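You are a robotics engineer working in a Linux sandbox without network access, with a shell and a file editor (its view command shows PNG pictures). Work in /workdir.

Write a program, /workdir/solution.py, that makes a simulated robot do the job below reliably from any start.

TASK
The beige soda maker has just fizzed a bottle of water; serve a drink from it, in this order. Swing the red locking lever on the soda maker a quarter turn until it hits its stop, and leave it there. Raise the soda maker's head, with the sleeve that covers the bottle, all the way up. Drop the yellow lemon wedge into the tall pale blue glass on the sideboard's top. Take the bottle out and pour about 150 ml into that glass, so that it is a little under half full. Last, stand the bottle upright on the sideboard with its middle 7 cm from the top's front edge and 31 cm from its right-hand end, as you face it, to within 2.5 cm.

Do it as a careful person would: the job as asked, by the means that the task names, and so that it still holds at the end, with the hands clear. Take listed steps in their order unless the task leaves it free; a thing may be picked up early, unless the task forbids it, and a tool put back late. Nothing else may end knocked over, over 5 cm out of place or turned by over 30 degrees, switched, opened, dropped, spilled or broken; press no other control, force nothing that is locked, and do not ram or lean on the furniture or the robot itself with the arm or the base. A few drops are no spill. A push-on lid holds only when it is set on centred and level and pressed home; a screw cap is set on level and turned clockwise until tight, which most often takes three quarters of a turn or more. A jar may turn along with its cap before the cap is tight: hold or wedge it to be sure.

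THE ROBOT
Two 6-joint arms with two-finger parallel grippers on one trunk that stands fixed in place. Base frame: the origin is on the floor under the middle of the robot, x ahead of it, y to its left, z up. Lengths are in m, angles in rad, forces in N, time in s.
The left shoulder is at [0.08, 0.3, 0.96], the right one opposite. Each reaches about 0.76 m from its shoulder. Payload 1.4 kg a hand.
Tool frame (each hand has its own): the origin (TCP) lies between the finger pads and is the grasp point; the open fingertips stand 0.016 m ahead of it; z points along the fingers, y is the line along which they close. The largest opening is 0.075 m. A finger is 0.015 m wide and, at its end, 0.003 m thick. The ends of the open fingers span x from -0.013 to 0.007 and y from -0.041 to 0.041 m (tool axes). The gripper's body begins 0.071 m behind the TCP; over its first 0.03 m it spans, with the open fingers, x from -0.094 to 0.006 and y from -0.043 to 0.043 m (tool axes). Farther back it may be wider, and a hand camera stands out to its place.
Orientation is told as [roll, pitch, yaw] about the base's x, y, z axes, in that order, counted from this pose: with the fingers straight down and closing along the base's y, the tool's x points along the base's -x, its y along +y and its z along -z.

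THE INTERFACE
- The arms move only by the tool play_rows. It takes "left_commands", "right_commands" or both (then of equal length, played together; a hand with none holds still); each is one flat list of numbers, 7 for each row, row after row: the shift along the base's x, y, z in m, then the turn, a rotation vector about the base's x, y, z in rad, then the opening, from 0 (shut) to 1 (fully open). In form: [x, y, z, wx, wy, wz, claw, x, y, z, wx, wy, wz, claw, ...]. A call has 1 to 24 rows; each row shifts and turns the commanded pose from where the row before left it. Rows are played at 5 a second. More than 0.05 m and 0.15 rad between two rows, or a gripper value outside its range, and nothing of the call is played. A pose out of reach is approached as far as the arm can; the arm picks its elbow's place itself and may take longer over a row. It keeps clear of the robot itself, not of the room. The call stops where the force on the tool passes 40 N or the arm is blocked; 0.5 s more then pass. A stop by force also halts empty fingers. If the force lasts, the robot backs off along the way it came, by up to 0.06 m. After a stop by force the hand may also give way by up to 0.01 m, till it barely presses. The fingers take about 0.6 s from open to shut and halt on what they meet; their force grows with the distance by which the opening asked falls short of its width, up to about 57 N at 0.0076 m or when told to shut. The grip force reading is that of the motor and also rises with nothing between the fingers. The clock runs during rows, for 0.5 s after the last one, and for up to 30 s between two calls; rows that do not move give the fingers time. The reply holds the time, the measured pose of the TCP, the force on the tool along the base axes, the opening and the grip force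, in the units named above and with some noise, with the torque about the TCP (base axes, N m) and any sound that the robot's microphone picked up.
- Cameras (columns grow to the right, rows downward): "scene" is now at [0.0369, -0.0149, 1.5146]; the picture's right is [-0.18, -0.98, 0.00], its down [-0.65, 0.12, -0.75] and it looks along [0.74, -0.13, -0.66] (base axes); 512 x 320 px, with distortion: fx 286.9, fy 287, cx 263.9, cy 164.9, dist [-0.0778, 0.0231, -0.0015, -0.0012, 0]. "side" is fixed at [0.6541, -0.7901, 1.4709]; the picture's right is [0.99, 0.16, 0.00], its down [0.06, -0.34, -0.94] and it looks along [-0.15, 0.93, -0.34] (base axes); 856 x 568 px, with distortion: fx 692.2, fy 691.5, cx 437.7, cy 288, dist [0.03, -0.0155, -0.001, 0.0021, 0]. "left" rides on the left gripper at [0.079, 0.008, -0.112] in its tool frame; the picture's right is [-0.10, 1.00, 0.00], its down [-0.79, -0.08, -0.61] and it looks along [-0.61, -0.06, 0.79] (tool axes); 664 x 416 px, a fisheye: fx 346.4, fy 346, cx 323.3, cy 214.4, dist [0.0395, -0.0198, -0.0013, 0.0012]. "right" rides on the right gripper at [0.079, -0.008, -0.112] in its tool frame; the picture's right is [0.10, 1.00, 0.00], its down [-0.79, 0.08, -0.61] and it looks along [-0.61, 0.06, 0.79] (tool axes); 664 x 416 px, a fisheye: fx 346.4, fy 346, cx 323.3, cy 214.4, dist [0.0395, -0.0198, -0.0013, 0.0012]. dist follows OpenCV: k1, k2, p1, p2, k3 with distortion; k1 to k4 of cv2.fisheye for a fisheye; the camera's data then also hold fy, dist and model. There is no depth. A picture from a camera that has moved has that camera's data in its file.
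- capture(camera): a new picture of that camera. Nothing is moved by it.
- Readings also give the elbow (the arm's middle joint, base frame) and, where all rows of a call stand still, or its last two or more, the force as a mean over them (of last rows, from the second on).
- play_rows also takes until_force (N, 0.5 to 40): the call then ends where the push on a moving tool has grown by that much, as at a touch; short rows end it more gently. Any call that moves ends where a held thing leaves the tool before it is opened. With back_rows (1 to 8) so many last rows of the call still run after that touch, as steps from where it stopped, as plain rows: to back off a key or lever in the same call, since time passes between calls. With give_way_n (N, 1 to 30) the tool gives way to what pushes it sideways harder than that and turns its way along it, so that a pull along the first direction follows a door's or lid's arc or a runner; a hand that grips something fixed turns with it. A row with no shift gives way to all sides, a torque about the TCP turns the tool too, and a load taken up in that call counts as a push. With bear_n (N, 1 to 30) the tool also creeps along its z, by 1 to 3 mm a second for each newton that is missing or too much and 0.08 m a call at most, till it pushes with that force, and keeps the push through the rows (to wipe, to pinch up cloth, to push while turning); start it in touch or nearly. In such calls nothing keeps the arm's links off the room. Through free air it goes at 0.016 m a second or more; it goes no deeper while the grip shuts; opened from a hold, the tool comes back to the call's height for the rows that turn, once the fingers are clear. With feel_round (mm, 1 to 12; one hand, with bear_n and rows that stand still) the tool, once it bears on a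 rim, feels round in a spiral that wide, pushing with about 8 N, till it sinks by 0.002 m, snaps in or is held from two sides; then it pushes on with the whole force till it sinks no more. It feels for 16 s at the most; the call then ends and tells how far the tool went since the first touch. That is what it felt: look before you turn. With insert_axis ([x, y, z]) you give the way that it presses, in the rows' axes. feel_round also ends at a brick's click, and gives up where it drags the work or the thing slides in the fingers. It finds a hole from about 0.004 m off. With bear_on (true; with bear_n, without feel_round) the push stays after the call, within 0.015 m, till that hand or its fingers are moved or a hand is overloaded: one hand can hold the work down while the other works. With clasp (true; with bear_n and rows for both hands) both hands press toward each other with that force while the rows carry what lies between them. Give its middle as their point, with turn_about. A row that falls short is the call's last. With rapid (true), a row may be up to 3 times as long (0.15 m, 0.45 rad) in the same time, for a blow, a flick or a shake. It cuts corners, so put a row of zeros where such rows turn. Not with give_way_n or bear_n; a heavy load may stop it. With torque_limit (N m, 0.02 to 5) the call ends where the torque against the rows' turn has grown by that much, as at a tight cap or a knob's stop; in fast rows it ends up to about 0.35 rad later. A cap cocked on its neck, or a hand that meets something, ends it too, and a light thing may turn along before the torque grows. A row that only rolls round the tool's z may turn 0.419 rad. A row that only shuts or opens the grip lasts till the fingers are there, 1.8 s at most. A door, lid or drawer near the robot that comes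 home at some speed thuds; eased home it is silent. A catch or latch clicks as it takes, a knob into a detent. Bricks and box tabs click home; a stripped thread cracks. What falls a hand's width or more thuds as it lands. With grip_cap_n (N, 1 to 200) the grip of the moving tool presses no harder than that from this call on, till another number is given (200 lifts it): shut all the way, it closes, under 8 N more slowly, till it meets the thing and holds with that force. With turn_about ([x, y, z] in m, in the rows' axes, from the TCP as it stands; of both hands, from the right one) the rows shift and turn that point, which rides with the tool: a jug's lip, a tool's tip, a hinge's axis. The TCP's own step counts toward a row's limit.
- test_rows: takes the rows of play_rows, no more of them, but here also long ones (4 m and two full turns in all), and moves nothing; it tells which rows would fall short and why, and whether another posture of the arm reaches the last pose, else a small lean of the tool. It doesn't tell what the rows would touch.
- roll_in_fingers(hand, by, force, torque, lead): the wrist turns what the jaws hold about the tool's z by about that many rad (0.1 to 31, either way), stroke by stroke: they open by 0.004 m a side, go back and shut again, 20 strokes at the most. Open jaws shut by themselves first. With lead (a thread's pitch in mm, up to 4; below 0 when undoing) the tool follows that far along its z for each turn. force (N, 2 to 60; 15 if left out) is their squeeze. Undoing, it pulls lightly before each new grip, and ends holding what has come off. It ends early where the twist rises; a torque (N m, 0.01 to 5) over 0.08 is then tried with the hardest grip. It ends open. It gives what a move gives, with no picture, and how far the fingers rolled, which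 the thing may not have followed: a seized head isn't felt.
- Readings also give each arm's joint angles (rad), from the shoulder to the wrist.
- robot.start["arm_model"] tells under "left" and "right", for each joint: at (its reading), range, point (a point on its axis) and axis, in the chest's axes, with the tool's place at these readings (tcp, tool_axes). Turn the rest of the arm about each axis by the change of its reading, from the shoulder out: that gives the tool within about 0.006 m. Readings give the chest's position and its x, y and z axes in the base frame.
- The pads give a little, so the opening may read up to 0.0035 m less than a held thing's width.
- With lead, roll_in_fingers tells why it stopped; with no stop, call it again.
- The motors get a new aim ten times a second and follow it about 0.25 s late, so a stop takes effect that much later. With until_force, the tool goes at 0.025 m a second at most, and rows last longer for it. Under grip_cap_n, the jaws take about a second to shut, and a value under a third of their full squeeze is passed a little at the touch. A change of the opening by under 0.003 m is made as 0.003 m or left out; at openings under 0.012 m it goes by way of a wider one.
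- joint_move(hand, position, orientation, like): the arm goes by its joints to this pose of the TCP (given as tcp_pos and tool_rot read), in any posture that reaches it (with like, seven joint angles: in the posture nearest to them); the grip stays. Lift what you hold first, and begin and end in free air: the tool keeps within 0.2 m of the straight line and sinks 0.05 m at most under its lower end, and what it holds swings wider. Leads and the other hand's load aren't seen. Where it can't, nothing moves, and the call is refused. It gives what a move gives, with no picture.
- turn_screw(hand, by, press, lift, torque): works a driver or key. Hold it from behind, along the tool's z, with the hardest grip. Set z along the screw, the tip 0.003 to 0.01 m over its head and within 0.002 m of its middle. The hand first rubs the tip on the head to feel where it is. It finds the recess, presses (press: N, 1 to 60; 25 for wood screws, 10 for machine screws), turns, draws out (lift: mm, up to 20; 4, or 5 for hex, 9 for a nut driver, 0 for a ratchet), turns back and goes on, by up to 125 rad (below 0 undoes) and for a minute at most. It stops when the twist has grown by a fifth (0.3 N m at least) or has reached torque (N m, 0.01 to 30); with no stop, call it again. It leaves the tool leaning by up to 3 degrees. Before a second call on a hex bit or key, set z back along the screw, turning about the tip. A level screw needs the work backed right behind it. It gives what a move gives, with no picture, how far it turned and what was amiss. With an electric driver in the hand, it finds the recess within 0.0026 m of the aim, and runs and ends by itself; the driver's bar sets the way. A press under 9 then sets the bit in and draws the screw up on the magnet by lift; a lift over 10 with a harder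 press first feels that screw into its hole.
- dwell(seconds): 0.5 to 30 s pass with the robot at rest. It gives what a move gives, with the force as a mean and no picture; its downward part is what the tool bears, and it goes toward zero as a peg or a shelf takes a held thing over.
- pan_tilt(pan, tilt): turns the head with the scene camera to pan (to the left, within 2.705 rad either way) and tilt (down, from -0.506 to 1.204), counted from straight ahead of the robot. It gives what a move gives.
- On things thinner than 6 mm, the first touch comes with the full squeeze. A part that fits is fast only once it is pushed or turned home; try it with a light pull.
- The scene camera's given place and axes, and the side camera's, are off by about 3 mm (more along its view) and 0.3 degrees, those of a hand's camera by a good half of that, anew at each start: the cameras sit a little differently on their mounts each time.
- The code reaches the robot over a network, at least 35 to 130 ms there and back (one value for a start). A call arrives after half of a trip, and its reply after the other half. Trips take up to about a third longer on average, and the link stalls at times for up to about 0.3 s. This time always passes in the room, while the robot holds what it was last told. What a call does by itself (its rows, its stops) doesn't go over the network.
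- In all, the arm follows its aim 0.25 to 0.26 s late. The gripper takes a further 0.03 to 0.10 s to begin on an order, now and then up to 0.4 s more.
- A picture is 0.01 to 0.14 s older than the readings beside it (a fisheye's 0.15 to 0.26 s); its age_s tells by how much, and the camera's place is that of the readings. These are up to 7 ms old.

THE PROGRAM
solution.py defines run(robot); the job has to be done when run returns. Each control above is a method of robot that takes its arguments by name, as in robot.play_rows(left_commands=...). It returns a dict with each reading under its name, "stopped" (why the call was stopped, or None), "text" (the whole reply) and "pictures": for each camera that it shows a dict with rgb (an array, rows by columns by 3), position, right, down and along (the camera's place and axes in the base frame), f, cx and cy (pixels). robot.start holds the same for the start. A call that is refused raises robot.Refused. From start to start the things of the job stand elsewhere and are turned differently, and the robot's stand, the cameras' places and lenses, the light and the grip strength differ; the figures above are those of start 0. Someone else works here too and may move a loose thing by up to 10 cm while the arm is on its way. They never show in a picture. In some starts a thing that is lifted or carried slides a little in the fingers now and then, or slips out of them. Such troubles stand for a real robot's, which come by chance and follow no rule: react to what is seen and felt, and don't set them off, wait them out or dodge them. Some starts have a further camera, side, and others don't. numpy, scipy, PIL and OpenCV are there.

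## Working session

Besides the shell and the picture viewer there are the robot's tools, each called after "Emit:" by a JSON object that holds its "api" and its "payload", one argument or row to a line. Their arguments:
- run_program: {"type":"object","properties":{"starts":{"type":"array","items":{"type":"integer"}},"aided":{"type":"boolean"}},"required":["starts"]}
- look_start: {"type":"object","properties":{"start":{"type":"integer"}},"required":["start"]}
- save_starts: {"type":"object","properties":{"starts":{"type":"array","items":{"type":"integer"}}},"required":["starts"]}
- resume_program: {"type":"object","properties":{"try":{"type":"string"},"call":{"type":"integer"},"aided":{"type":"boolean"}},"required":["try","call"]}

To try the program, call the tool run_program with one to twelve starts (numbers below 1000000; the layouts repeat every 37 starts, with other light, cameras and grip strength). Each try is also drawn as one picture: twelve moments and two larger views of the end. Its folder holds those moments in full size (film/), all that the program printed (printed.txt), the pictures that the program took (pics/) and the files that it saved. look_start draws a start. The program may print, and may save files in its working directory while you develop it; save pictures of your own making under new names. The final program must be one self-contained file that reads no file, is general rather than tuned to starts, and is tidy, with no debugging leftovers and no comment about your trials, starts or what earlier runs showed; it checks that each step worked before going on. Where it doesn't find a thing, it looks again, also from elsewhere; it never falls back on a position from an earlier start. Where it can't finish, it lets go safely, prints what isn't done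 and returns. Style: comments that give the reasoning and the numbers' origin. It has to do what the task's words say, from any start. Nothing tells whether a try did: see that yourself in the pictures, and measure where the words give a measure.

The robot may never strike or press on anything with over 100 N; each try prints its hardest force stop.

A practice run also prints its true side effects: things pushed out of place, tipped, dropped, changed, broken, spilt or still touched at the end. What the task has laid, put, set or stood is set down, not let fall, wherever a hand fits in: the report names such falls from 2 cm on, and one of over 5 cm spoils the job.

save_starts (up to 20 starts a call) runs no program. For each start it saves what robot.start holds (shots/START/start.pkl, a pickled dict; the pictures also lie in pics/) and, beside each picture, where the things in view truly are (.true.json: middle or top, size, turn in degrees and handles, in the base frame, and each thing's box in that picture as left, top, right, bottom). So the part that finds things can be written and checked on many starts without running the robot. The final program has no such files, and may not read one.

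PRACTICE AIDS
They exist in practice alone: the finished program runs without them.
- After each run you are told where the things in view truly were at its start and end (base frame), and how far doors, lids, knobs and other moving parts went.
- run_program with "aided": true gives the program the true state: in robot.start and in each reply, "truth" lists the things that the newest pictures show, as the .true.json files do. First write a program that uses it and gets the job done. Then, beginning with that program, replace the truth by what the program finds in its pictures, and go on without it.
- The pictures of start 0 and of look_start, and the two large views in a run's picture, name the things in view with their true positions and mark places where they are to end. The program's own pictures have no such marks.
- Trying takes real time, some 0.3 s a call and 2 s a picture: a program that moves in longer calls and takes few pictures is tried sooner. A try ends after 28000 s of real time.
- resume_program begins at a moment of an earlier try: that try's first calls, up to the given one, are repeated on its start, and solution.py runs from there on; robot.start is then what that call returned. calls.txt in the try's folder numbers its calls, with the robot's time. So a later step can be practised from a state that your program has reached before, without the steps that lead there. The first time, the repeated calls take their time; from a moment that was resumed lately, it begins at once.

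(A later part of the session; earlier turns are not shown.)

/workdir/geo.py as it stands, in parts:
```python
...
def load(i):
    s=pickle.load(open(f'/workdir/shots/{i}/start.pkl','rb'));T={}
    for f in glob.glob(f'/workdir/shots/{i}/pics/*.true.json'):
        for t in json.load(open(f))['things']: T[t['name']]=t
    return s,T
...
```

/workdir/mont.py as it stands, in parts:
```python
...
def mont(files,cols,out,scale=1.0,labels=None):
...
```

```bash
cd /workdir; cat src/20_vision.py src/25_things.py
```

```text
# ---------------------------------------------------------------- pictures

class View:
    """A picture with its camera. hidden marks pixels that show the robot itself."""

    def __init__(self, camera):
        self.rgb, self.f = camera["rgb"], camera["f"]
        self.eye = np.asarray(camera["position"], float)
        self.axes = np.array([camera["right"], camera["down"], camera["along"]], float)
        self.focal = np.array([self.f, camera.get("fy", self.f)])
        self.centre = np.array([camera["cx"], camera["cy"]])
        self.fisheye = camera.get("model") == "fisheye"
        self.k = np.r_[camera.get("dist", []), np.zeros(5)]
        self.height, self.width = self.rgb.shape[:2]
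        self.hidden = np.zeros((self.height, self.width), np.uint8)
        # Logarithms make the light's strength and cast drop out of all differences.
        # The channels are brightness, red against blue, and green against the two.
        r, g, b = np.moveaxis(np.log(self.rgb.astype(np.float32) + 12), 2, 0)
        self.tones = cv2.GaussianBlur(np.dstack([(r + g + b) / 3, 2 * (r - b), 2 * g - r - b]), (0, 0), 0.7)
        self._edges = None

    def _bend(self, a, b):
        k1, k2, p1, p2, k3 = self.k[:5]
        rr = a * a + b * b
        return (1 + rr * (k1 + rr * (k2 + rr * k3)), 2 * p1 * a * b + p2 * (rr + 2 * a * a),
                p1 * (rr + 2 * b * b) + 2 * p2 * a * b)

    def _swell(self, angle):
        return np.polyval([*self.k[3::-1], 1], angle * angle)

    def pixel(self, P):
        x, y, z = np.moveaxis((np.asarray(P) - self.eye) @ self.axes.T, -1, 0)
        if self.fisheye:
            r = np.hypot(x, y) + 1e-12
            angle = np.minimum(np.arctan2(r, z), 1.6)
            u, v = np.array([x, y]) / r * angle * self._swell(angle)
        else:
            z = np.maximum(z, 0.4 * np.hypot(x, y) + 1e-6)  # the lens model holds only near the picture
            scale, du, dv = self._bend(x / z, y / z)
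            u, v = x / z * scale + du, y / z * scale + dv
        return np.stack([u, v], -1) * self.focal + self.centre

    def ray(self, pixels):
        u, v = np.moveaxis((np.asarray(pixels, float) - self.centre) / self.focal, -1, 0)
        if self.fisheye:
            angle = r = np.hypot(u, v) + 1e-12
            for _ in range(10):
                angle = r / self._swell(angle)
            d = [u / r * np.sin(angle), v / r * np.sin(angle), np.cos(angle)]
        else:
            a, b = u, v
            for _ in range(20):
                scale, du, dv = self._bend(a, b)
                a, b = (u - du) / scale, (v - dv) / scale
            d = [a, b, np.ones_like(a)]
        return unit(np.stack(d, -1) @ self.axes)

    def on_level(self, pixels, z):
        d = self.ray(pixels)
        return self.eye + d * (z - self.eye[2]) / d[..., 2:]

    def correct(self, shift, twist):
        """Move the camera to where it was found to be."""
        self.eye, self.axes = self.eye + shift, self.axes @ twist.T

    def sample(self, pixels, image=None):
        q = np.asarray(pixels, np.float32)
        return cv2.remap(self.tones if image is None else image, q[..., 0], q[..., 1], cv2.INTER_LINEAR,
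                         borderMode=cv2.BORDER_REPLICATE)

    def shows(self, pixels, margin=3):
        u, v = np.moveaxis(np.round(pixels).astype(int), -1, 0)
        inside = (u >= margin) & (u < self.width - margin) & (v >= margin) & (v < self.height - margin)
        return inside & (self.hidden[np.clip(v, 0, self.height - 1), np.clip(u, 0, self.width - 1)] == 0)

    def rim(self, solid):
        """Indices of the corners on a convex solid's outline."""
        d = solid - self.eye
        w = unit(unit(d).mean(0))
        u = unit(np.cross(w, [0.01, 0.02, 1.0]))
        flat = np.stack([d @ u, d @ np.cross(w, u)], 1) / np.maximum(d @ w, 1e-3)[:, None]
        return ConvexHull(flat, qhull_options="QJ").vertices

    def cover(self, solid, grow=0):
        """Mask of the pixels that a convex solid covers."""
        corners = solid[self.rim(solid)]
        loop = np.linspace(corners, np.roll(corners, -1, 0), 8, endpoint=False, axis=1).reshape(-1, 3)
        mask = np.zeros_like(self.hidden)
        cv2.fillPoly(mask, [np.round(self.pixel(loop)).astype(np.int32)], 1)
        return cv2.dilate(mask, np.ones((2 * grow + 1,) * 2, np.uint8))

    def edges(self):
        """Twelve maps, one per direction, of how clear an edge across that direction is (0 to 1)."""
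        if self._edges is None:
            soft = cv2.GaussianBlur(self.tones, (0, 0), 0.8)
            gx, gy = cv2.Sobel(soft, -1, 1, 0) / 8, cv2.Sobel(soft, -1, 0, 1) / 8
            size = [np.linalg.norm(gx * np.float32(np.cos(t)) + gy * np.float32(np.sin(t)), axis=2)
                    for t in np.arange(12) * np.pi / 12]
            lead = [np.maximum(size[k] - 1.5 * size[k - 6], 0) * (self.hidden == 0) for k in range(12)]
            self._edges = np.array([cv2.GaussianBlur(e / (e + 0.03), (0, 0), 1.2) for e in lead])
        return self._edges

    def blobs(self, mask, least):
        """The pixels (u, v) of each patch of the mask, largest first."""
        count, labels, stats, _ = cv2.connectedComponentsWithStats((mask & (self.hidden == 0)).astype(np.uint8))
        order = sorted((k for k in range(1, count) if stats[k, 4] >= least), key=lambda k: -stats[k, 4])
        return [np.argwhere(labels == k)[:, ::-1] for k in order]


# ---------------------------------------------------------------- fitting shapes to a picture's edges
# A shape is a function from a few numbers (place, turn, ...) to named convex solids. Those whose
# name begins with "clear" hide nothing.

def rounded_box(a, b, z, corner=0.0, edge=0.0):
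    """Corners of a box over the ranges a, b, z; corner rounds its upright edges, edge its level ones."""
    steps = [(edge - edge * np.cos(t), edge - edge * np.sin(t)) for t in (deg([0, 45, 90]) if edge else [0])]
    middles = [(a[1] - corner, b[1] - corner), (a[0] + corner, b[1] - corner),
               (a[0] + corner, b[0] + corner), (a[1] - corner, b[0] + corner)]
    return np.array([[ma + (corner - inset) * np.cos(t), mb + (corner - inset) * np.sin(t), level]
                     for rise, inset in steps for level in (z[0] + rise, z[1] - rise)
                     for k, (ma, mb) in enumerate(middles)
                     for t in deg(90 * k + np.linspace(0, 90, 5 if corner else 1))])


def lathe(*profile):
    """Corners of a round solid from (radius, height) pairs."""
    t = np.arange(32) * np.pi / 16
    return np.concatenate([np.stack([r * np.cos(t), r * np.sin(t), z + 0 * t], 1) for r, z in profile])


def behind(solid, eye, P):
    """Which points the solid hides from the eye. It counts 1.5 mm smaller, so as not to hide its own skin."""
    planes = ConvexHull(solid).equations
    near, far = (Q @ planes[:, :3].T + planes[:, 3] + 0.0015 for Q in (eye, P))
    t = near / (near - far + 1e-12)
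    enters, leaves = np.where((near > 0) & (far < 0), t, 0).max(1), np.where((near < 0) & (far > 0), t, 1).min(1)
    return (enters < leaves) & ~((near > 0) & (far > 0)).any(1)


class Outline:
    """Points along the visible outlines of solids, which can be followed as the solids move."""

    def __init__(self, view, solids, spacing):
        self.view, rows, first = view, [], 0
        for k, solid in enumerate(solids.values()):
            i = view.rim(solid)
            j, d = np.roll(i, -1), solid - view.eye
            length = np.linalg.norm(unit(d[j]) - unit(d[i]), axis=1) * view.f
            ends = np.r_[0, np.cumsum(length)]
            s = np.arange(spacing / 2, ends[-1], spacing)
            e = np.searchsorted(ends, s) - 1
            t, far = (s - ends[e]) / length[e], np.linalg.norm(d, axis=1)
            t = t * far[i[e]] / (t * far[i[e]] + (1 - t) * far[j[e]])
            rows.append([i[e] + first, j[e] + first, t, np.full(len(t), k)])
            first += len(solid)
        self.i, self.j, self.t, part = (np.concatenate(column) for column in zip(*rows))
        P = self.points(solids)
        keep = view.shows(view.pixel(P)) & ((P - view.eye) @ view.axes[2] > 0.02)
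        for k, (name, solid) in enumerate(solids.items()):
            if not name.startswith("clear"):
                others = keep & (part != k)
                keep[others] = ~behind(solid, view.eye, P[others])
        self.i, self.j, self.t = self.i[keep], self.j[keep], self.t[keep]
        self.names = np.array(list(solids))[part[keep]]
        self.pixels = view.pixel(P[keep])
        self.tangents = unit(view.pixel(self.points(solids, 1e-3)) - self.pixels)
        self.normals = self.tangents @ [[0, 1], [-1, 0]]

    def points(self, solids, further=0.0):
        V = np.concatenate(list(solids.values()))
        return V[self.i] + (self.t[:, None] + further) * (V[self.j] - V[self.i])

    def slopes(self, shape, x, spread):
        """The points' pixels at x, and how far they move for one spread of each number."""
        at = [self.view.pixel(self.points(shape(x + 0.01 * dx))) for dx in np.vstack([0 * spread, np.diag(spread)])]
        return at[0], 100 * (np.stack(at[1:], 2) - at[0][..., None])

    def steps(self, reach):
        """Along each point's normal: the offsets of the picture's edges, and their clearness (0 to 1)."""
        s = np.arange(-reach - 1, reach + 1.01, 0.5)
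        across = self.pixels[:, None] + s[:, None] * self.normals[:, None]
        tones = np.mean([self.view.sample(across + a * self.tangents[:, None]) for a in (-1.5, 0, 1.5)], 0)
        g = np.linalg.norm(tones[:, 2:] - tones[:, :-2], axis=2)
        a, b, c = g[:, :-2], g[:, 1:-1], g[:, 2:]
        offsets = s[2:-2] + 0.25 * np.clip((c - a) / np.maximum(2 * b - a - c, 1e-6), -1, 1)
        return offsets, np.where((b >= a) & (b > c), b * b / (b * b + 0.04 ** 2), 0)


class Fit:
    """The numbers x found, how well each outline point lies on an edge (0 to 1), and x's uncertainty."""

    def __init__(self, x, hits=np.zeros(0), names=np.zeros(0, str), error=None):
        self.x, self.hits, self.names, self.error = x, hits, names, error
        self.score = float(hits.mean()) if len(hits) else 0.0

    def part(self, name):
        hits = self.hits[self.names == name]
        return float(hits.mean()) if len(hits) >= 4 else 0.0


def settle(view, shape, x, guess, spread, widths=(3.0, 1.8, 1.1), spacing=3.0):
    """Pull the outline onto the edges near it, in ever narrower bands (px); guess +- spread is the prior."""
    for width in widths:
        line = Outline(view, shape(x), spacing)
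        if len(line.pixels) < 10:
            return Fit(x)
        A = np.einsum("ij,ijk->ik", line.normals, line.slopes(shape, x, spread)[1])
        offsets, clearness = line.steps(int(3 * width) + 2)
        z = np.zeros(len(x))
        for _ in range(6):
            pull = clearness * np.exp(-0.5 * ((offsets - (A @ z)[:, None]) / width) ** 2)
            total = pull.sum(1)
            # Neighbouring points err alike, so four of them count as one.
            weight = total / (total + 0.25) / (4 * width ** 2)
            H = A.T @ (A * weight[:, None]) + np.eye(len(x))
            z = np.linalg.solve(H, A.T @ (weight * (pull * offsets).sum(1) / (total + 1e-9)) + (guess - x) / spread)
        x = x + z * spread
    return Fit(x, pull.max(1), line.names, np.sqrt(np.diag(np.linalg.inv(H))) * spread)


def seek(view, shape, guess, spread, reach, scales=(0.94, 1.0, 1.06), rolls=(-0.05, 0.0, 0.05), tries=3):
    """Slide the outline over the picture by up to reach px, then settle it from the best places."""
    line = Outline(view, shape(guess), 6.0)
    if len(line.pixels) < 8:
        return Fit(guess)
    pad = reach + 40
    maps = np.pad(view.edges(), ((0, 0), (pad, pad), (pad, pad)))
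    kinds = np.round(np.arctan2(line.normals[:, 1], line.normals[:, 0]) * 12 / np.pi).astype(int) % 12
    middle, places = line.pixels.mean(0), []
    for scale, roll in itertools.product(scales, rolls):
        q = middle + (line.pixels - middle) @ (scale * about(2, roll)[:2, :2]).T
        cells = np.clip(np.round(q).astype(int), -39, [view.width + 38, view.height + 38]) + pad
        match = sum(maps[k, v - reach:v + reach + 1:2, u - reach:u + reach + 1:2] for k, (u, v) in zip(kinds, cells))
        for v, u in np.argwhere((match == maximum_filter(match, 5)) & (match > 0.8 * match.max())):
            places.append((match[v, u], q + [2 * u - reach, 2 * v - reach]))
    tried, fits = [], [Fit(guess)]
    for _, q in sorted(places, key=lambda place: -place[0]):
        if len(tried) < tries and all(np.abs(q - other).max() > 5 for other in tried):
            tried.append(q)
            x = guess
            for _ in range(2):
                pixels, A = line.slopes(shape, x, spread)
                A, miss = A.reshape(-1, len(x)) / 12, (q - pixels).ravel() / 12
                x = x + spread * np.linalg.solve(A.T @ A + np.eye(len(x)), A.T @ miss + (guess - x) / spread)
            fits.append(settle(view, shape, x, guess, spread))
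    return max(fits, key=lambda fit: fit.score)


def as_seen(solids, eye, x):
    """The solids as they appear if the camera is off by the shift x[:3] and the turn x[3:6]."""
    R = turn(x[3:6])
    return {name: eye + (solid - eye - x[:3]) @ R for name, solid in solids.items()}


# ---------------------------------------------------------------- the things
# Their sizes were measured in calibrated pictures. Where they stand is always seen anew.

TOP = 0.86  # height of the sideboard's top
# The maker's frame: origin under the nozzle, a toward its back, b to its left, z from the floor.
PIVOT = np.array([0.050, -0.058, 1.185])  # the lever's shaft, at half height of its red flag
HEAD_TRAVEL = 0.135
TAB_UNDERSIDE = 1.1227
BASE_TOP = 0.874
MAKER_BODY = {
    "base": rounded_box((-0.0705, 0.160), (-0.065, 0.065), (TOP, BASE_TOP), 0.04, 0.003),
    "column": rounded_box((0.0594, 0.1557), (-0.0502, 0.0502), (BASE_TOP, 1.30), 0.0285, 0.0065),
    "rail": rounded_box((0.0577, 0.0604), (-0.0113, 0.0113), (1.09, 1.2895))}
MAKER_HEAD = {
    "head": rounded_box((-0.0493, 0.0562), (-0.04, 0.04), (1.1124, 1.1553), 0.025, 0.0095),
    "tab": rounded_box((-0.0746, -0.0483), (-0.025, 0.025), (TAB_UNDERSIDE, 1.1326), 0.002, 0.002),
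    "collar": lathe((0.0233, 1.1042), (0.0233, 1.1134))}
FLAG = rounded_box((-0.0038, 0.0038), (-0.0305, 0.018), (-0.012, 0.012), 0.002, 0.002)
# The bottle, from its foot up: body, cone and neck.
BOTTLE_R, NECK_R, SHOULDER_H, NECK_H, BOTTLE_H = 0.04, 0.0165, 0.1575, 0.213, 0.23
BOTTLE = {"clear body": lathe((BOTTLE_R, 0), (BOTTLE_R, SHOULDER_H), (NECK_R, NECK_H))}
GLASS_R, GLASS_FOOT_R, GLASS_H = 0.036, 0.030, 0.13


class Maker:
    def __init__(self, x, y, yaw):
        self.origin, self.yaw = np.array([x, y, 0.0]), yaw
        self.lever, self.lift = 0.0, 0.0

    def place(self, local):
        return self.origin + np.asarray(local) @ about(2, self.yaw).T

    def local(self, point):
        return (np.asarray(point) - self.origin) @ about(2, self.yaw)

    def solids(self, lever=None, lift=None, bottle=True):
        lever, lift = self.lever if lever is None else lever, self.lift if lift is None else lift
        parts = {**MAKER_BODY, **{name: solid + lift * UP for name, solid in MAKER_HEAD.items()},
                 "flag": PIVOT + FLAG @ about(2, lever).T}
        if bottle:
            parts.update({name: solid + BASE_TOP * UP for name, solid in BOTTLE.items()})
        return {name: self.place(solid) for name, solid in parts.items()}

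    def body_blocks(self):
        return [block(self.place([0.045, 0, 0]), self.yaw, 0.115, 0.065, TOP, BASE_TOP, 0.04),
                block(self.place([0.107, 0, 0]), self.yaw, 0.05, 0.05, TOP, 1.30, 0.028),
                block(self.place([0.075, -0.055, 0]), self.yaw, 0.032, 0.014, 1.14, 1.153)]  # the lever's bracket

    def head_blocks(self, lift=None):
        """Head, fizz button, nozzle and, last, the tab."""
        z = self.lift if lift is None else lift
        return [block(self.place([0.003, 0, 0]), self.yaw, 0.053, 0.04, 1.104 + z, 1.148 + z, 0.025),
                block(self.place([0.003, 0, 0]), self.yaw, 0.048, 0.035, 1.104 + z, 1.156 + z, 0.02),
                post(self.place([0.005, 0, 0]), 0.022, 1.15 + z, 1.164 + z),
                post(self.origin, 0.003, 0.975 + z, 1.11 + z),
                block(self.place([-0.06, 0, 0]), self.yaw, 0.015, 0.025, TAB_UNDERSIDE + z, 1.133 + z)]

    def lever_blocks(self, angle=None):
        """The red flag and the steel latch under it."""
        yaw = self.yaw + (self.lever if angle is None else angle)
        pivot, left = self.place(PIVOT), heading(yaw + np.pi / 2)
        return [block(pivot - 0.006 * left, yaw, 0.004, 0.0245, 1.173, 1.197),
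                block(pivot + 0.017 * left, yaw, 0.005, 0.023, 1.156, 1.168)]


def bottle_blocks(foot):
    z = foot[2]
    return [post(foot, BOTTLE_R, z, z + 0.172), post(foot, 0.034, z, z + 0.192), post(foot, 0.026, z, z + NECK_H),
            post(foot, NECK_R, z, z + BOTTLE_H)]
```

```bash
cd /workdir; cat src/30_arm.py
```

```text
# ---------------------------------------------------------------- one arm

# The joints act like springs with dry friction. Both were measured against the robot's readings.
STIFFNESS = np.array([80.0, 80.0, 80.0, 16.0, 10.0, 10.0])       # N m per rad
FRICTION = np.array([3.0, 12.5, 7.0, 6.5, 4.5, 4.5]) / 1000      # rad by which a joint stops short
STILL = [0.0] * 6


class Arm:
    """Moves one hand. Poses are true ones: the motors' readings, put right by what the camera found."""

    def __init__(self, robot, readings, side):
        self.robot, self.readings, self.side = robot, readings, side
        self.shift, self.twist = np.zeros(3), np.eye(3)  # from the pose as read to the true one
        self.opening = min(1.0, self.gap() / FULL_GAP)
        self.load = np.zeros((0, 4))                     # balls that fill what the hand carries
        self.push_at = np.zeros(3)                       # where the push acts, in the tool frame
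        self.start_afresh()

    def start_afresh(self):
        self.told = self.read()                          # the pose that the robot last was told
        self.goal = self.told                            # the pose that it is meant to read
        self.lead = (np.zeros(3), np.eye(3))             # what trim() found it has to be told on top
        self.slack = np.zeros(6)                         # the way each joint last went, -1 to 1
        self.push = np.zeros(3)                          # the force that the hand is meant to exert

    def value(self, name):
        return self.readings[f"{self.side}_{name}"]

    def gap(self):
        return float(self.value("finger_gap"))

    def read(self):
        R = Rotation.from_euler("xyz", self.value("tool_rot")).as_matrix() @ FINGERS_DOWN
        return np.array(self.value("tcp_pos"), float), R

    def true(self, pose):
        return pose[0] + self.shift, self.twist @ pose[1]

    def pose(self):
        return self.true(self.read())

    def as_read(self, poses):
        return [(p - self.shift, self.twist.T @ R) for p, R in poses]

    def joints(self):
        return joints_for(self.side, [self.read()])[0][0]

    def balls(self, gap=None):
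        return np.vstack([hand_balls(self.side, self.gap() if gap is None else gap), self.load])

    def rate(self, poses, blocks, balls):
        """Least spare reach and least clearance over these poses."""
        spare = joints_for(self.side, self.as_read(poses))[1].min()
        return spare, clearance(self.side, joints_for(self.side, poses)[0], balls, blocks).min()

    def rows_for(self, q):
        """Rows that bring the joints to q, against their friction and with the push."""
        P, R, _ = links_at(self.side, q + np.vstack([np.zeros(6), 1e-4 * np.eye(6)]))
        spot = P + R @ self.push_at
        torque = (spot[1:] - spot[0]) @ self.push / 1e-4
        q = q + FRICTION * self.slack + torque / STIFFNESS
        (p,), (R,), _ = links_at(self.side, q)
        rows = []
        for p, R in between(self.told, (p + self.lead[0], self.lead[1] @ R), 0.048, 0.145):
            rows.append([*(p - self.told[0]), *turn_of(R @ self.told[1].T)])
            self.told = (p, R)
        return rows

    def rows_through(self, poses, speed, push=None):
        """Rows through the poses at that speed (m/s), while the push changes to the one given."""
        step, angle = speed / 5, min(0.13, speed * 1.2)
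        fine = along([self.goal] + self.as_read(poses), step / 5, angle / 5)
        cost = np.cumsum([0] + [max(np.linalg.norm(b[0] - a[0]) / step, np.linalg.norm(turn_of(b[1] @ a[1].T)) / angle)
                                for a, b in zip(fine, fine[1:])])
        push = self.push if push is None else np.asarray(push, float)
        count = max(1, int(np.ceil(max(cost[-1], np.linalg.norm(push - self.push) / 4))))  # 4 N fill a row
        picks = [np.abs(cost - c).argmin() for c in np.linspace(0, cost[-1], count + 1)[:-1]] + [-1]
        Q, rows = joints_for(self.side, [fine[k] for k in picks])[0], []
        for before, q, self.push in zip(Q, Q[1:], np.linspace(self.push, push, count + 1)[1:]):
            self.slack = np.clip(self.slack + (q - before) / 0.0015, -1, 1)
            rows += self.rows_for(q)
        self.goal = fine[-1]
        return rows

    def play(self, rows, **options):
        """Play rows of (shift, turn); False if they were cut short."""
        for first in range(0, len(rows), 24):
            flat = [float(v) for row in rows[first:first + 24] for v in (*row, self.opening)]
            reply = self.robot.play_rows(**{f"{self.side}_commands": flat}, **options)
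            self.readings.update(reply)
            if reply["stopped"] or any("out of reach" in name for name in reply):
                self.start_afresh()
                return False
        return True

    def follow(self, poses, speed=0.12, rest=0, push=None, **options):
        return self.play(self.rows_through(poses, speed, push) + [STILL] * rest, **options)

    def miss(self):
        """Shift and turn from where the hand reads to where it is meant to."""
        p, R = self.read()
        return self.goal[0] - p, turn_of(self.goal[1] @ R.T)

    def trim(self, within=0.0015, times=3):
        """In free air, make up what the hand still misses its goal by."""
        for _ in range(times):
            d, w = self.miss()
            if np.linalg.norm(d) < within and np.linalg.norm(w) < 12 * within:
                return
            q, now = joints_for(self.side, [self.goal, self.read()])[0]
            self.slack = np.where(np.abs(q - now) > 0.002, np.sign(q - now), self.slack)
            share = min(0.85, 0.02 / np.linalg.norm(d))
            self.lead = (self.lead[0] + share * d, turn(share * w) @ self.lead[1])
            self.play(self.rows_for(q))

    def set_gap(self, gap, **options):
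        self.opening = float(np.clip(gap / FULL_GAP, 0, 1))
        self.play([STILL] * 3, **options)

    def way_to(self, pose, blocks, wanted=0.03):
        """Poses of a clear way from here to that pose, or None."""
        (start, goal), balls = joints_for(self.side, [self.true(self.goal), pose])[0], self.balls()
        if joints_for(self.side, self.as_read([pose]))[1][0] < 0.001:
            return None
        way = find_way(start, goal, lambda Q: clearance(self.side, Q, balls, blocks), wanted)
        if way is None:
            return None
        Q = np.concatenate([joint_line(a, b, 0.02)[1:] for a, b in zip(way, way[1:])])
        return list(zip(*links_at(self.side, Q)[:2]))[:-1] + [pose]

    def travel(self, pose, blocks, speed=0.15, rest=2):
        way = self.way_to(pose, blocks) or self.way_to(pose, blocks, 0.015)
        if way is None:
            raise Trouble(f"the {self.side} hand has no clear way")
        if not self.follow(way, speed, rest):
            raise Trouble(f"the {self.side} hand was stopped on its way")

    def look(self):
        """A picture from this hand, with its own fingers masked. The hand has to be at rest."""
        reply = self.robot.capture(camera=self.side)
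        self.readings.update(reply)
        view, (p, R) = View(reply["pictures"][self.side]), self.read()
        body = rounded_box((-0.094, 0.008), (-0.043, 0.043), (-0.16, -0.066))
        for solid in (finger_points(self.gap(), 1), finger_points(self.gap(), -1), body):
            view.hidden |= view.cover(p + solid @ R.T, 6)
        view.correct(self.shift + (self.twist - np.eye(3)) @ (view.eye - p), self.twist)
        return view

    def learn(self, view, x):
        """Take over that the camera of this view was off by the shift x[:3] and the turn x[3:6]."""
        R = turn(x[3:6])
        self.shift = self.shift + x[:3] + (R - np.eye(3)) @ (self.pose()[0] - view.eye)
        self.twist = R @ self.twist
        view.correct(x[:3], R)
```

```bash
cd /workdir; cat dev/rec.py dev/exp_common.py dev/e1.py dev/show.py; cat geo.py mont.py
```

```text
# development only: logs calls and keeps pictures with the truth
import pickle,time,sys,glob,os
import numpy as np
np.set_printoptions(precision=4,suppress=True,linewidth=200)
def key(r): return (round(r.get('time_s',0),1),tuple(r['left_tcp_pos']),tuple(r['right_tcp_pos']))
class Rec:
    def __init__(s,robot):
        s._r=robot;s.t0=time.time();s.start=robot.start;s.Refused=robot.Refused;s.n=0;s.calls=0;s.f=open('log.txt','w');s.last=dict(robot.start);s.tag=''
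        s.T={};s.take(robot.start.get('truth',[]));s.raw=open('raw.txt','w');s.snap=None;s.states=open('states.pkl','wb')
    def take(s,L):
        for t in L:
            if t.get('centre',[0,0,0])[2]<1.45: s.T[t['name']]=t
    def say(s,*a): print(f"[{s.calls} {s.last.get('time_s',0):.0f}s w{time.time()-s.t0:.0f}]",*a,file=s.f,flush=True)
    def restored(s):
        if 'left_tcp_pos' not in s.start: return None
        k=key(s.start);out=None
        for f in sorted(glob.glob('/workdir/runs/*/states.pkl')):
            with open(f,'rb') as h:
                try:
                    while 1:
                        kk,st=pickle.load(h)
                        if abs(kk[0]-k[0])<0.45 and np.abs(np.array(kk[1:])-k[1:]).max()<0.0012: out=st
                except Exception: pass
        return out
    def __getattr__(s,name):
        f=getattr(s._r,name)
        def call(**kw):
            r=f(**kw);s.calls+=1;s.last.update(r)
            s.take(r.get('truth',[]))
            if s.snap and 'left_tcp_pos' in r: pickle.dump((key(r),s.snap()),s.states);s.states.flush()
            print(s.calls,name,{k:(len(v)//7 if k.endswith('commands') else v) for k,v in kw.items()},r['text'].replace('\n',' | '),file=s.raw,flush=True)
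            extra=[l for l in r['text'].split('\n') if not l.startswith(('left_','right_','chest','head','time_s','left joints','right joints','stops so far','taken'))]
            if extra and name!='test_rows': s.say('   !!',extra)
            if name=='capture':
                c=kw['camera'];s.n+=1
                pickle.dump({'cam':r['pictures'][c],'read':{k:v for k,v in s.last.items() if k not in('pictures','truth')},'T':dict(s.T),'name':c,'tag':s.tag,'call':s.calls},open(f'cap{s.n:02d}_{c}_{s.tag}.pkl','wb'))
            return r
        return call
import sys;sys.path[:0]=['/workdir','/workdir/dev']
from rec import Rec
from geo import frame
def setup(robot):
    global rec,arms,maker,rd
    rec=Rec(robot);rd=dict(robot.start);arms={s:Arm(rec,rd,s) for s in SIDE}
    st=rec.restored()
    if st:
        for k in SIDE:
            a=arms[k];a.__dict__.update(st[k])
            if 'lead' not in st[k]: a.lead=(a.told[0]-a.goal[0],a.told[1]@a.goal[1].T)
        rec.say('restored')
    rec.snap=lambda:{k:{n:v for n,v in arms[k].__dict__.items() if n not in('robot','readings')} for k in SIDE}
    cap('scene')
    T=rec.T;c=T['soda maker catch'];h=T['soda maker head'];d=np.array(c['pivot'][:2])-h['handles'][0][:2]
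    yaw=np.arctan2(d[1],d[0])-np.arctan2(-0.058,0.114)
    if abs(wrap(4*yaw+np.pi)%np.pi)<0.04 or abs(wrap(4*yaw+np.pi)%np.pi)>np.pi-0.04: yaw=deg(45*round(np.degrees(yaw)/45))
    o=np.array(c['pivot'])-about(2,yaw)@PIVOT
    maker=Maker(o[0],o[1],yaw);maker.lever=deg(c['now']);maker.lift=0.135-h['now']
def cap(c,tag=None):
    if tag is not None: rec.tag=tag
    r=rec.capture(camera=c);rd.update(r);return r
def state(a,tag=''):
    p,R=a.read();T=rec.T
    rec.say(tag,a.side,'at',maker.local(a.pose()[0]),'err',((p-a.goal[0])*1000).round(1),np.degrees(turn_of(R@a.goal[1].T)).round(1),'lead',(a.lead[0]*1000).round(0),'F',a.value('force'),'gap',a.gap(),a.value('grasp_force'),'| lever',T['soda maker catch']['now'],'head',T['soda maker head']['now'])
def fix(a,tag='',bottle=True):
    rec.tag=tag;v=a.look();D=maker.solids(bottle=bottle)
    f=seek(v,lambda x:as_seen(D,v.eye,x),np.zeros(6),np.r_[[0.008]*3,[0.05]*3],44)
    if f.score>0.55: a.learn(v,f.x)
    rec.say('fix',tag,round(f.score,2),len(f.hits),'shift',(a.shift*1000).round(1),'twist',np.degrees(turn_of(a.twist)).round(1),'+-',f.error is not None and (f.error*1000).round(1))
def world(bottle=True):
    g=rec.T['tall glass']['centre']
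    B=maker.body_blocks()+maker.head_blocks()+maker.lever_blocks()+[post(g,0.036,TOP,0.99),block(maker.place([0.04,0.6,0]),maker.yaw,0.25,1.0,0,TOP),block(maker.place([0.17,0.67,0]),maker.yaw,0.2,0.5,0,1.25)]
    return B+(bottle_blocks(maker.place([0,0,BASE_TOP])) if bottle else [])

def st(a,tag): cap('scene',tag);state(a,tag)
def fix_head(a,tag='',bottle=True):
    rec.tag=tag;v=a.look();best=None
    for lift in np.arange(0,0.136,0.015):
        f=seek(v,lambda x:as_seen(maker.solids(lift=x[6],bottle=bottle),v.eye,x),np.r_[np.zeros(6),lift],np.r_[[0.005]*3,[0.03]*3,0.008],24,scales=(1.0,),rolls=(0.0,),tries=1)
        if best is None or f.score>best.score: best=f
    rec.say('fixhead',tag,round(best.score,2),'lift',best.x[6].round(4),'true',round(0.135-rec.T['soda maker head']['now'],4))
    if best.score>0.5: a.learn(v,best.x);maker.lift=best.x[6]
def run(robot):
    setup(robot);a=arms['right']
    R=aim(maker.yaw+deg(15),0,deg(90))
    sign=-np.sign(R[2,1]);a.push_at=np.array([-0.003,sign*0.0375,0.008]);tipv=R@[-0.003,sign*0.0375,0.016]
    P=lambda h:(maker.place([-0.056,0,TAB_UNDERSIDE+h])-tipv,R)
    a.follow([P(maker.lift-0.008)],0.05,1);state(a,'under');a.trim();state(a,'trim');fix_head(a,'h0')
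    for h,F in ((0.10,14.2),(0.125,14.2),(0.135,14.2),(0.135,15.5),(0.135,17)):
        rows=a.rows_through([P(maker.lift)],0.2,14.2*UP)+a.rows_through([P(h)],0.06,F*UP)+[STILL]*2+a.rows_through([P(h-0.012)],0.2,0*UP)
        rec.say(len(rows));a.play(rows+[STILL]);st(a,f'h{h}_{F}');fix_head(a,'h');rec.say(rec.T['soda bottle']['centre'])
    p,_=a.pose()
    a.follow([(P(0.12)[0]-0.04*R[:,2],R)],0.05);state(a,'back');a.follow([(P(0.12)[0]-0.10*R[:,2],R)],0.08,2);state(a,'back2');fix_head(a,'out')
    rec.dwell(seconds=5);st(a,'end');cap('side')
import sys,glob,pickle
sys.path[:0]=['/workdir','/workdir/dev']
from mont import *
from geo import *
def show(files,cols=3,scale=0.8,out='/workdir/v/a.png'):
    ims=[];L=[]
    for f in files:
        c=pickle.load(open(f,'rb'));im=c['cam']['rgb'][:,:,::-1].copy()
        if c['name'] in('left','right'): im=im[::-1,::-1].copy()
        if im.shape[1]!=664: im=cv2.resize(im,(664,int(664*im.shape[0]/im.shape[1])))
        ims.append(im);L.append(f.split('/')[-1][3:-4])
    mont(ims,cols,out,scale,L)
if __name__=='__main__':
    d=glob.glob(f'/workdir/runs/{sys.argv[1]}*')[0];fs=sorted(glob.glob(d+'/cap*.pkl'))
    if len(sys.argv)>2 and sys.argv[2]!='all': fs=[f for f in fs if int(f.split('/')[-1][3:].split('_')[0]) in eval(sys.argv[2]+',')] 
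    show(fs,int(sys.argv[3]) if len(sys.argv)>3 else 3,float(sys.argv[4]) if len(sys.argv)>4 else 0.8)
import numpy as np,cv2,pickle,json,glob
def proj(cam,P):
    P=np.atleast_2d(np.asarray(P,float))
    d=P-np.asarray(cam['position'])
    x=d@np.asarray(cam['right']);y=d@np.asarray(cam['down']);z=d@np.asarray(cam['along'])
    k=cam['dist']
    if cam['model']=='fisheye':
        r=np.hypot(x,y)+1e-12;th=np.arctan2(r,z);t2=th*th
        td=th*(1+t2*(k[0]+t2*(k[1]+t2*(k[2]+t2*k[3]))))
        u,v=x/r*td,y/r*td
    else:
        a,b=x/z,y/z;r2=a*a+b*b
        s=1+r2*(k[0]+r2*(k[1]+r2*k[4]))
        u=a*s+2*k[2]*a*b+k[3]*(r2+2*a*a);v=b*s+k[2]*(r2+2*b*b)+2*k[3]*a*b
    return np.stack([cam['f']*u+cam['cx'],cam['fy']*v+cam['cy']],-1)
def ray(cam,uv):
    uv=np.atleast_2d(np.asarray(uv,float))
    u=(uv[:,0]-cam['cx'])/cam['f'];v=(uv[:,1]-cam['cy'])/cam['fy'];k=cam['dist']
    if cam['model']=='fisheye':
        td=np.hypot(u,v)+1e-12;th=td.copy()
        for _ in range(12):
            t2=th*th;th=td/(1+t2*(k[0]+t2*(k[1]+t2*(k[2]+t2*k[3]))))
        d=np.stack([u/td*np.sin(th),v/td*np.sin(th),np.cos(th)],-1)
    else:
        a,b=u.copy(),v.copy()
        for _ in range(20):
            r2=a*a+b*b;s=1+r2*(k[0]+r2*(k[1]+r2*k[4]))
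            a,b=(u-2*k[2]*a*b-k[3]*(r2+2*a*a))/s,(v-k[2]*(r2+2*b*b)-2*k[3]*a*b)/s
        d=np.stack([a,b,np.ones_like(a)],-1)
    D=d@np.array([cam['right'],cam['down'],cam['along']])
    return D/np.linalg.norm(D,axis=1,keepdims=True)
def load(i):
    s=pickle.load(open(f'/workdir/shots/{i}/start.pkl','rb'));T={}
    for f in glob.glob(f'/workdir/shots/{i}/pics/*.true.json'):
        for t in json.load(open(f))['things']: T[t['name']]=t
    return s,T
def frame(T):
    # maker frame: origin under the bottle on the floor, a = toward the back, b = to the left
    B=np.array(T['soda bottle']['centre']);C=np.array(T['soda maker catch']['pivot'])
    d=C[:2]-B[:2];ang=np.arctan2(d[1],d[0])-np.arctan2(-0.058,0.05)
    ang=np.radians(45*round(np.degrees(ang)/45))
    R=np.array([[np.cos(ang),-np.sin(ang),0],[np.sin(ang),np.cos(ang),0],[0,0,1]])
    return np.array([B[0],B[1],0]),R,ang
def rect(cam,O,U,V,ur,vr,res):
    us=np.arange(ur[0],ur[1],res);vs=np.arange(vr[1],vr[0],-res)
    uu,vv=np.meshgrid(us,vs)
    P=np.asarray(O)+uu[...,None]*np.asarray(U)+vv[...,None]*np.asarray(V)
    p=proj(cam,P.reshape(-1,3)).reshape(*uu.shape,2).astype(np.float32)
    return cv2.remap(cam['rgb'][:,:,::-1].copy(),p[...,0],p[...,1],cv2.INTER_CUBIC)
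def grid(im,ur,vr,res,step=0.01,lab=2):
    im=im.copy();ov=im.copy()
    for k in range(int(np.ceil(ur[0]/step)),int(ur[1]/step)+1):
        x=int(round((k*step-ur[0])/res));cv2.line(ov,(x,0),(x,im.shape[0]),(0,255,0) if k%lab==0 else (0,160,160),1)
        if k%lab==0: cv2.putText(im,f'{k*step*1000:.0f}',(x+1,10),0,0.35,(0,255,255),1);cv2.putText(ov,f'{k*step*1000:.0f}',(x+1,10),0,0.35,(0,255,255),1)
    for k in range(int(np.ceil(vr[0]/step)),int(vr[1]/step)+1):
        y=int(round((vr[1]-k*step)/res));cv2.line(ov,(0,y),(im.shape[1],y),(0,255,0) if k%lab==0 else (0,160,160),1)
        if k%lab==0: cv2.putText(im,f'{k*step*1000:.0f}',(1,y-1),0,0.35,(0,255,255),1);cv2.putText(ov,f'{k*step*1000:.0f}',(1,y-1),0,0.35,(0,255,255),1)
    return cv2.addWeighted(im,0.75,ov,0.25,0)
import sys,cv2,numpy as np
def mont(files,cols,out,scale=1.0,labels=None):
    ims=[cv2.imread(f) if isinstance(f,str) else f for f in files]
    ims=[cv2.resize(i,None,fx=scale,fy=scale,interpolation=cv2.INTER_AREA if scale<1 else cv2.INTER_CUBIC) for i in ims]
    h=max(i.shape[0] for i in ims);w=max(i.shape[1] for i in ims)
    rows=(len(ims)+cols-1)//cols
    M=np.zeros((rows*h,cols*w,3),np.uint8)
    for k,i in enumerate(ims):
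        y,x=k//cols*h,k%cols*w
        M[y:y+i.shape[0],x:x+i.shape[1]]=i
        if labels: cv2.putText(M,str(labels[k]),(x+4,y+18),0,0.6,(0,255,0),2)
    cv2.imwrite(out,M)
```

```bash
cd /workdir; ls runs/015_start23 runs/015_start23/film; tail -15 runs/015_start23/calls.txt; tail -20 runs/015_start23/log.txt; cat runs/015_start23/printed.txt | tail -30; cat shots/23/pics/000_scene.true.json | python3 -c "
import json,sys
d=json.load(sys.stdin)
for t in d['things']: print(t)
"
```

```text
runs/015_start23:
calls.txt
cap01_scene_.pkl
cap02_right_h0.pkl
cap03_scene_h0.1_14.2.pkl
cap04_right_h.pkl
cap05_scene_h0.125_14.2.pkl
cap06_right_h.pkl
cap07_scene_h0.135_14.2.pkl
cap08_right_h.pkl
cap09_scene_h0.135_15.5.pkl
cap10_right_h.pkl
cap11_scene_h0.135_17.pkl
cap12_right_h.pkl
cap13_right_out.pkl
cap14_scene_end.pkl
cap15_side_end.pkl
film
film.png
log.txt
pics
printed.txt
raw.txt
solution.py
states.pkl

runs/015_start23/film:
00_93s.png
01_100s.png
02_113s.png
03_119s.png
04_127s.png
05_141s.png
06_141s.png
07_152s.png
08_157s.png
09_162s.png
10_175s.png
11_175s.png
135 151.9 s play_rows
136 152.1 s capture
137 152.2 s capture
138 157.1 s play_rows
139 157.2 s capture
140 157.4 s capture
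141 162.1 s play_rows
142 162.3 s capture
143 162.4 s capture
144 165.5 s play_rows
145 167.4 s play_rows
146 167.5 s capture
147 174.6 s dwell
148 174.7 s capture
149 174.9 s capture
[8 141s w37] 15
[10 147s w54] h0.125_14.2 right at [-0.0745 -0.0033  1.2799] err [-2.1 -2.1  6.7] [ 0.3 -0.3  0.1] lead [-0. -2. 11.] F [-4.9, -2.9, -4.9] gap 0.075 0.1 | lever 90.0 head 0.0
[11 147s w58] fixhead h 0.68 lift 0.1344 true 0.135
[11 147s w58] [0.649, 0.015, 0.989]
[11 147s w58] 13
[13 152s w72] h0.135_14.2 right at [-0.0724 -0.003   1.2857] err [-0.1 -1.8  2.5] [-0.   0.1  0. ] lead [-0. -2. 11.] F [4.7, 3.0, 4.0] gap 0.075 0.0 | lever 90.0 head 0.0
[14 152s w75] fixhead h 0.66 lift 0.1351 true 0.135
[14 152s w75] [0.646, 0.009, 0.989]
[14 152s w75] 14
[16 157s w92] h0.135_15.5 right at [-0.0736 -0.0038  1.2917] err [-1.2 -2.6  8.5] [ 0.4 -0.8  0.3] lead [-0. -2. 11.] F [4.1, 1.6, 3.3] gap 0.075 0.0 | lever 90.0 head 0.0001
[17 157s w96] fixhead h 0.63 lift 0.1332 true 0.1349
[17 157s w96] [0.644, 0.001, 0.989]
[17 157s w96] 12
[19 162s w129] h0.135_17 right at [-0.074  -0.0047  1.2913] err [-1.6 -3.5  8.1] [ 0.4 -0.6 -0. ] lead [-0. -2. 11.] F [2.8, 2.0, 4.3] gap 0.075 0.1 | lever 90.0 head 0.0002
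[20 162s w132] fixhead h 0.62 lift 0.1328 true 0.1348
[20 162s w132] [0.641, -0.005, 0.989]
[21 166s w149] back right at [-0.1104 -0.0135  1.2812] err [ 0.5 -1.9  1. ] [-0.3 -0.1 -0.3] lead [-0. -2. 11.] F [2.3, 2.0, 0.6] gap 0.075 0.0 | lever 90.0 head 0.0002
[22 167s w160] back2 right at [-0.1688 -0.0267  1.281 ] err [-0.   0.5  0.8] [-0.4 -0.1  0.1] lead [-0. -2. 11.] F [3.3, 1.1, 2.7] gap 0.075 0.0 | lever 90.0 head 0.0002
[23 167s w163] fixhead out 0.71 lift 0.1331 true 0.1348
[25 175s w199] end right at [-0.1725 -0.0085  1.2807] err [-0.   0.5  0.8] [-0.4 -0.1  0.1] lead [-0. -2. 11.] F [3.3, 1.1, 2.7] gap 0.075 0.0 | lever 90.0 head 0.0002
{'name': 'soda maker catch', 'centre': [0.706, -0.026, 1.176], 'handles': [[0.706, -0.031, 1.187]], 'moves': 'turns', 'axis': [0.0, 0.0, 1.0], 'pivot': [0.706, -0.031, 1.16], 'now': 0.0, 'shut_open': [0.0, 90.0], 'box': [190, 79, 214, 95]}
{'name': 'soda maker head', 'centre': [0.657, 0.027, 1.132], 'handles': [[0.592, 0.027, 1.128]], 'moves': 'slides', 'axis': [0.0, 0.0, -1.0], 'now': 0.135, 'shut_open': [0.0, 0.138], 'box': [174, 96, 204, 150]}
{'name': 'lemon wedge', 'centre': [0.568, 0.121, 0.867], 'size': [0.044, 0.014, 0.014], 'yaw': -161.0, 'tilt': 0, 'foot_top_z': [0.86, 0.874], 'box': [177, 190, 184, 201]}
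{'name': 'tall glass', 'centre': [0.622, -0.183, 0.925], 'size': [0.072, 0.07, 0.13], 'yaw': 136.0, 'tilt': 0, 'foot_top_z': [0.86, 0.99], 'box': [250, 135, 271, 173]}
{'name': 'soda bottle', 'centre': [0.656, 0.027, 0.989], 'size': [0.08, 0.08, 0.23], 'yaw': 180.0, 'tilt': 0, 'foot_top_z': [0.874, 1.104], 'box': [184, 125, 215, 177]}
{'name': 'sideboard', 'top': [0.511, 0.76, 0.86], 'size': [0.1, 1.96], 'yaw': -180.0}
{'name': 'filter spigot', 'centre': [0.644, 0.287, 1.044], 'handles': [[0.644, 0.287, 1.055]], 'moves': 'turns', 'axis': [0.0, -1.0, 0.0], 'pivot': [0.644, 0.287, 1.024], 'now': 0.0, 'shut_open': [0.0, 60.0], 'box': [104, 147, 117, 159]}
{'name': 'linen cupboard drawer', 'centre': [0.624, 0.1, 0.733], 'handles': [[0.444, 0.1, 0.756]], 'moves': 'slides', 'axis': [-1.0, 0.0, 0.0], 'now': 0.0, 'shut_open': [0.0, 0.304], 'box': [93, 202, 285, 269]}
{'name': 'water filter', 'centre': [0.734, 0.287, 0.99], 'size': [0.156, 0.201, 0.26], 'yaw': -90.0, 'tilt': 0, 'foot_top_z': [0.86, 1.12], 'box': [84, 110, 154, 181]}
{'name': 'dispenser knob', 'centre': [0.606, 0.62, 1.026], 'handles': [[0.602, 0.62, 1.026]], 'moves': 'turns', 'axis': [1.0, 0.0, 0.0], 'pivot': [0.626, 0.62, 1.026], 'now': 0.0, 'shut_open': [0.0, 360.0]}
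{'name': 'filter reservoir', 'centre': [0.756, 0.287, 1.145], 'size': [0.16, 0.16, 0.15], 'yaw': -90.0, 'tilt': 0, 'foot_top_z': [1.07, 1.22], 'box': [57, 70, 132, 129]}
{'name': 'cereal dispenser', 'centre': [0.676, 0.62, 1.035], 'size': [0.17, 0.2, 0.35], 'yaw': -90.0, 'tilt': 0, 'foot_top_z': [0.86, 1.21], 'box': [-2, 144, 63, 206]}
```

View /workdir/start0/pics/000_side.png

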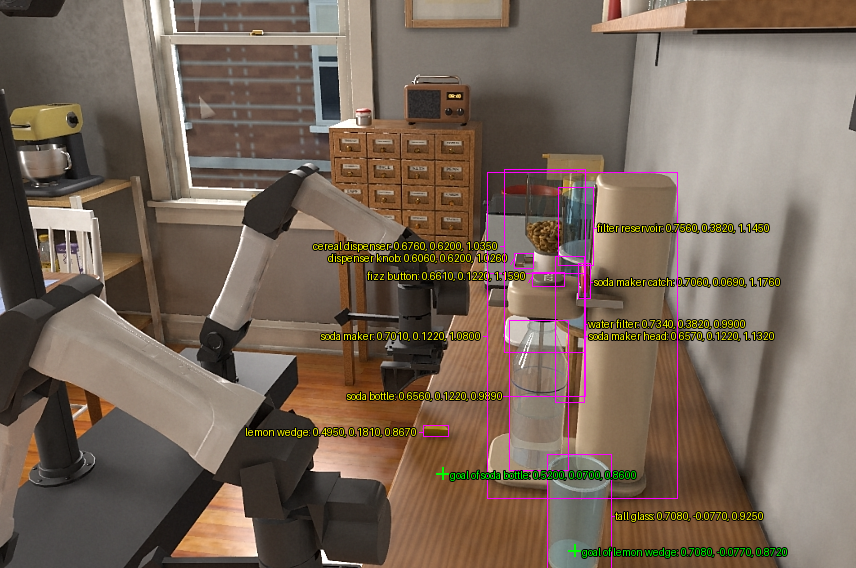

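View /workdir/start0/pics/000_scene.png

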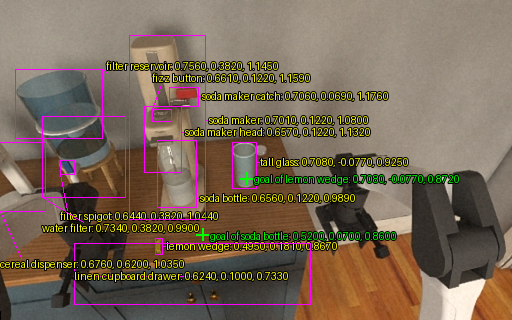

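```bash
cd /workdir; python3 dev/show.py 015 "13,14,15" 2 1.0
```

```text
(no output)
```

View /workdir/v/a.png

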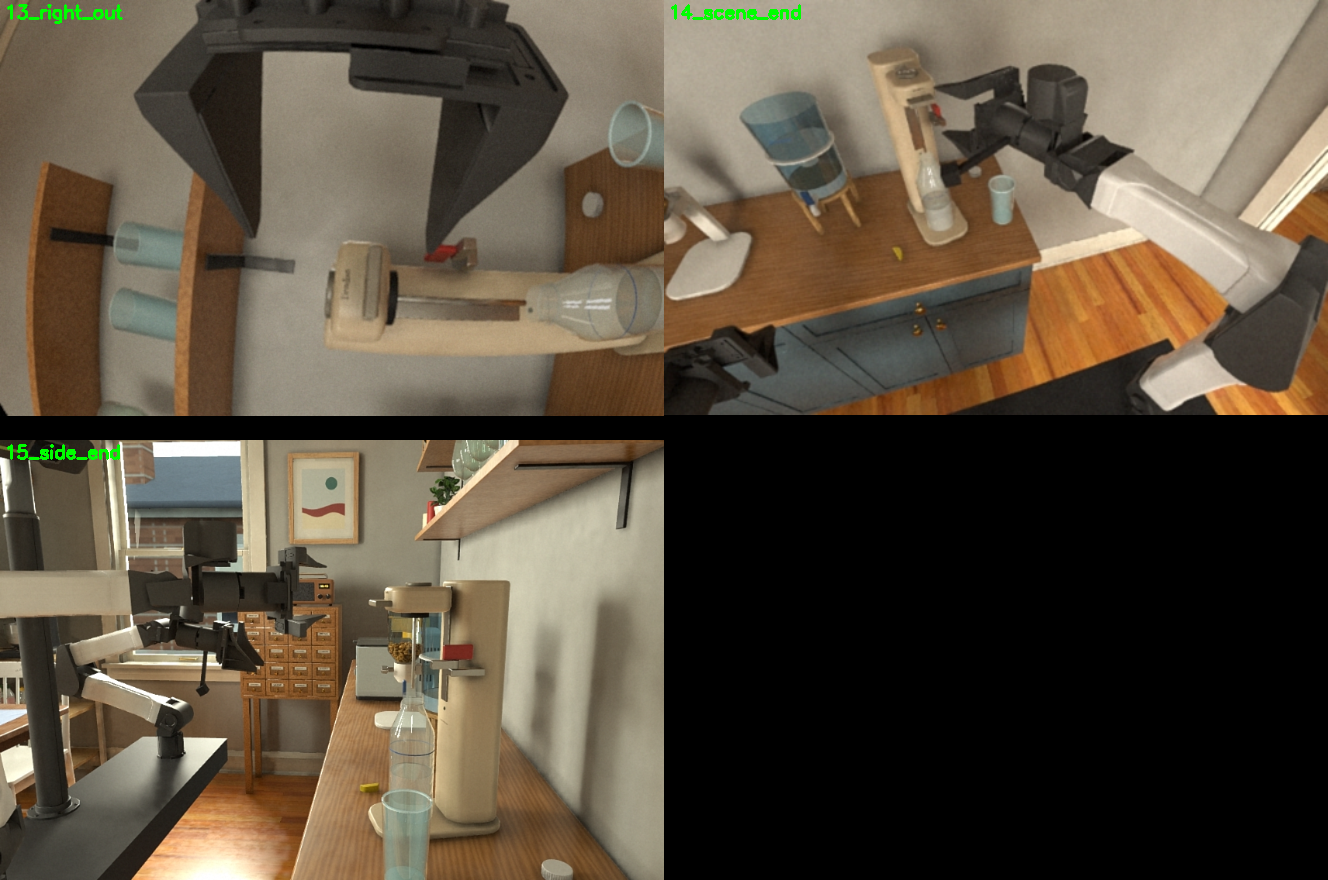

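```bash
cd /workdir; python3 -c "
import pickle,cv2,numpy as np
from mont import mont
c=pickle.load(open('runs/015_start23/cap15_side_end.pkl','rb'));im=c['cam']['rgb'][:,:,::-1]
a=cv2.resize(im[160:540,430:690],None,fx=2.4,fy=2.4,interpolation=cv2.INTER_CUBIC)
c=pickle.load(open('runs/015_start23/cap13_right_out.pkl','rb'));im=c['cam']['rgb'][::-1,::-1,::-1]
b=cv2.resize(np.ascontiguousarray(np.rot90(im[200:400,300:664],-1)),None,fx=2.5,fy=2.5,interpolation=cv2.INTER_CUBIC)
mont([a,b],2,'v/a.png')
"
```

```text
(no output)
```

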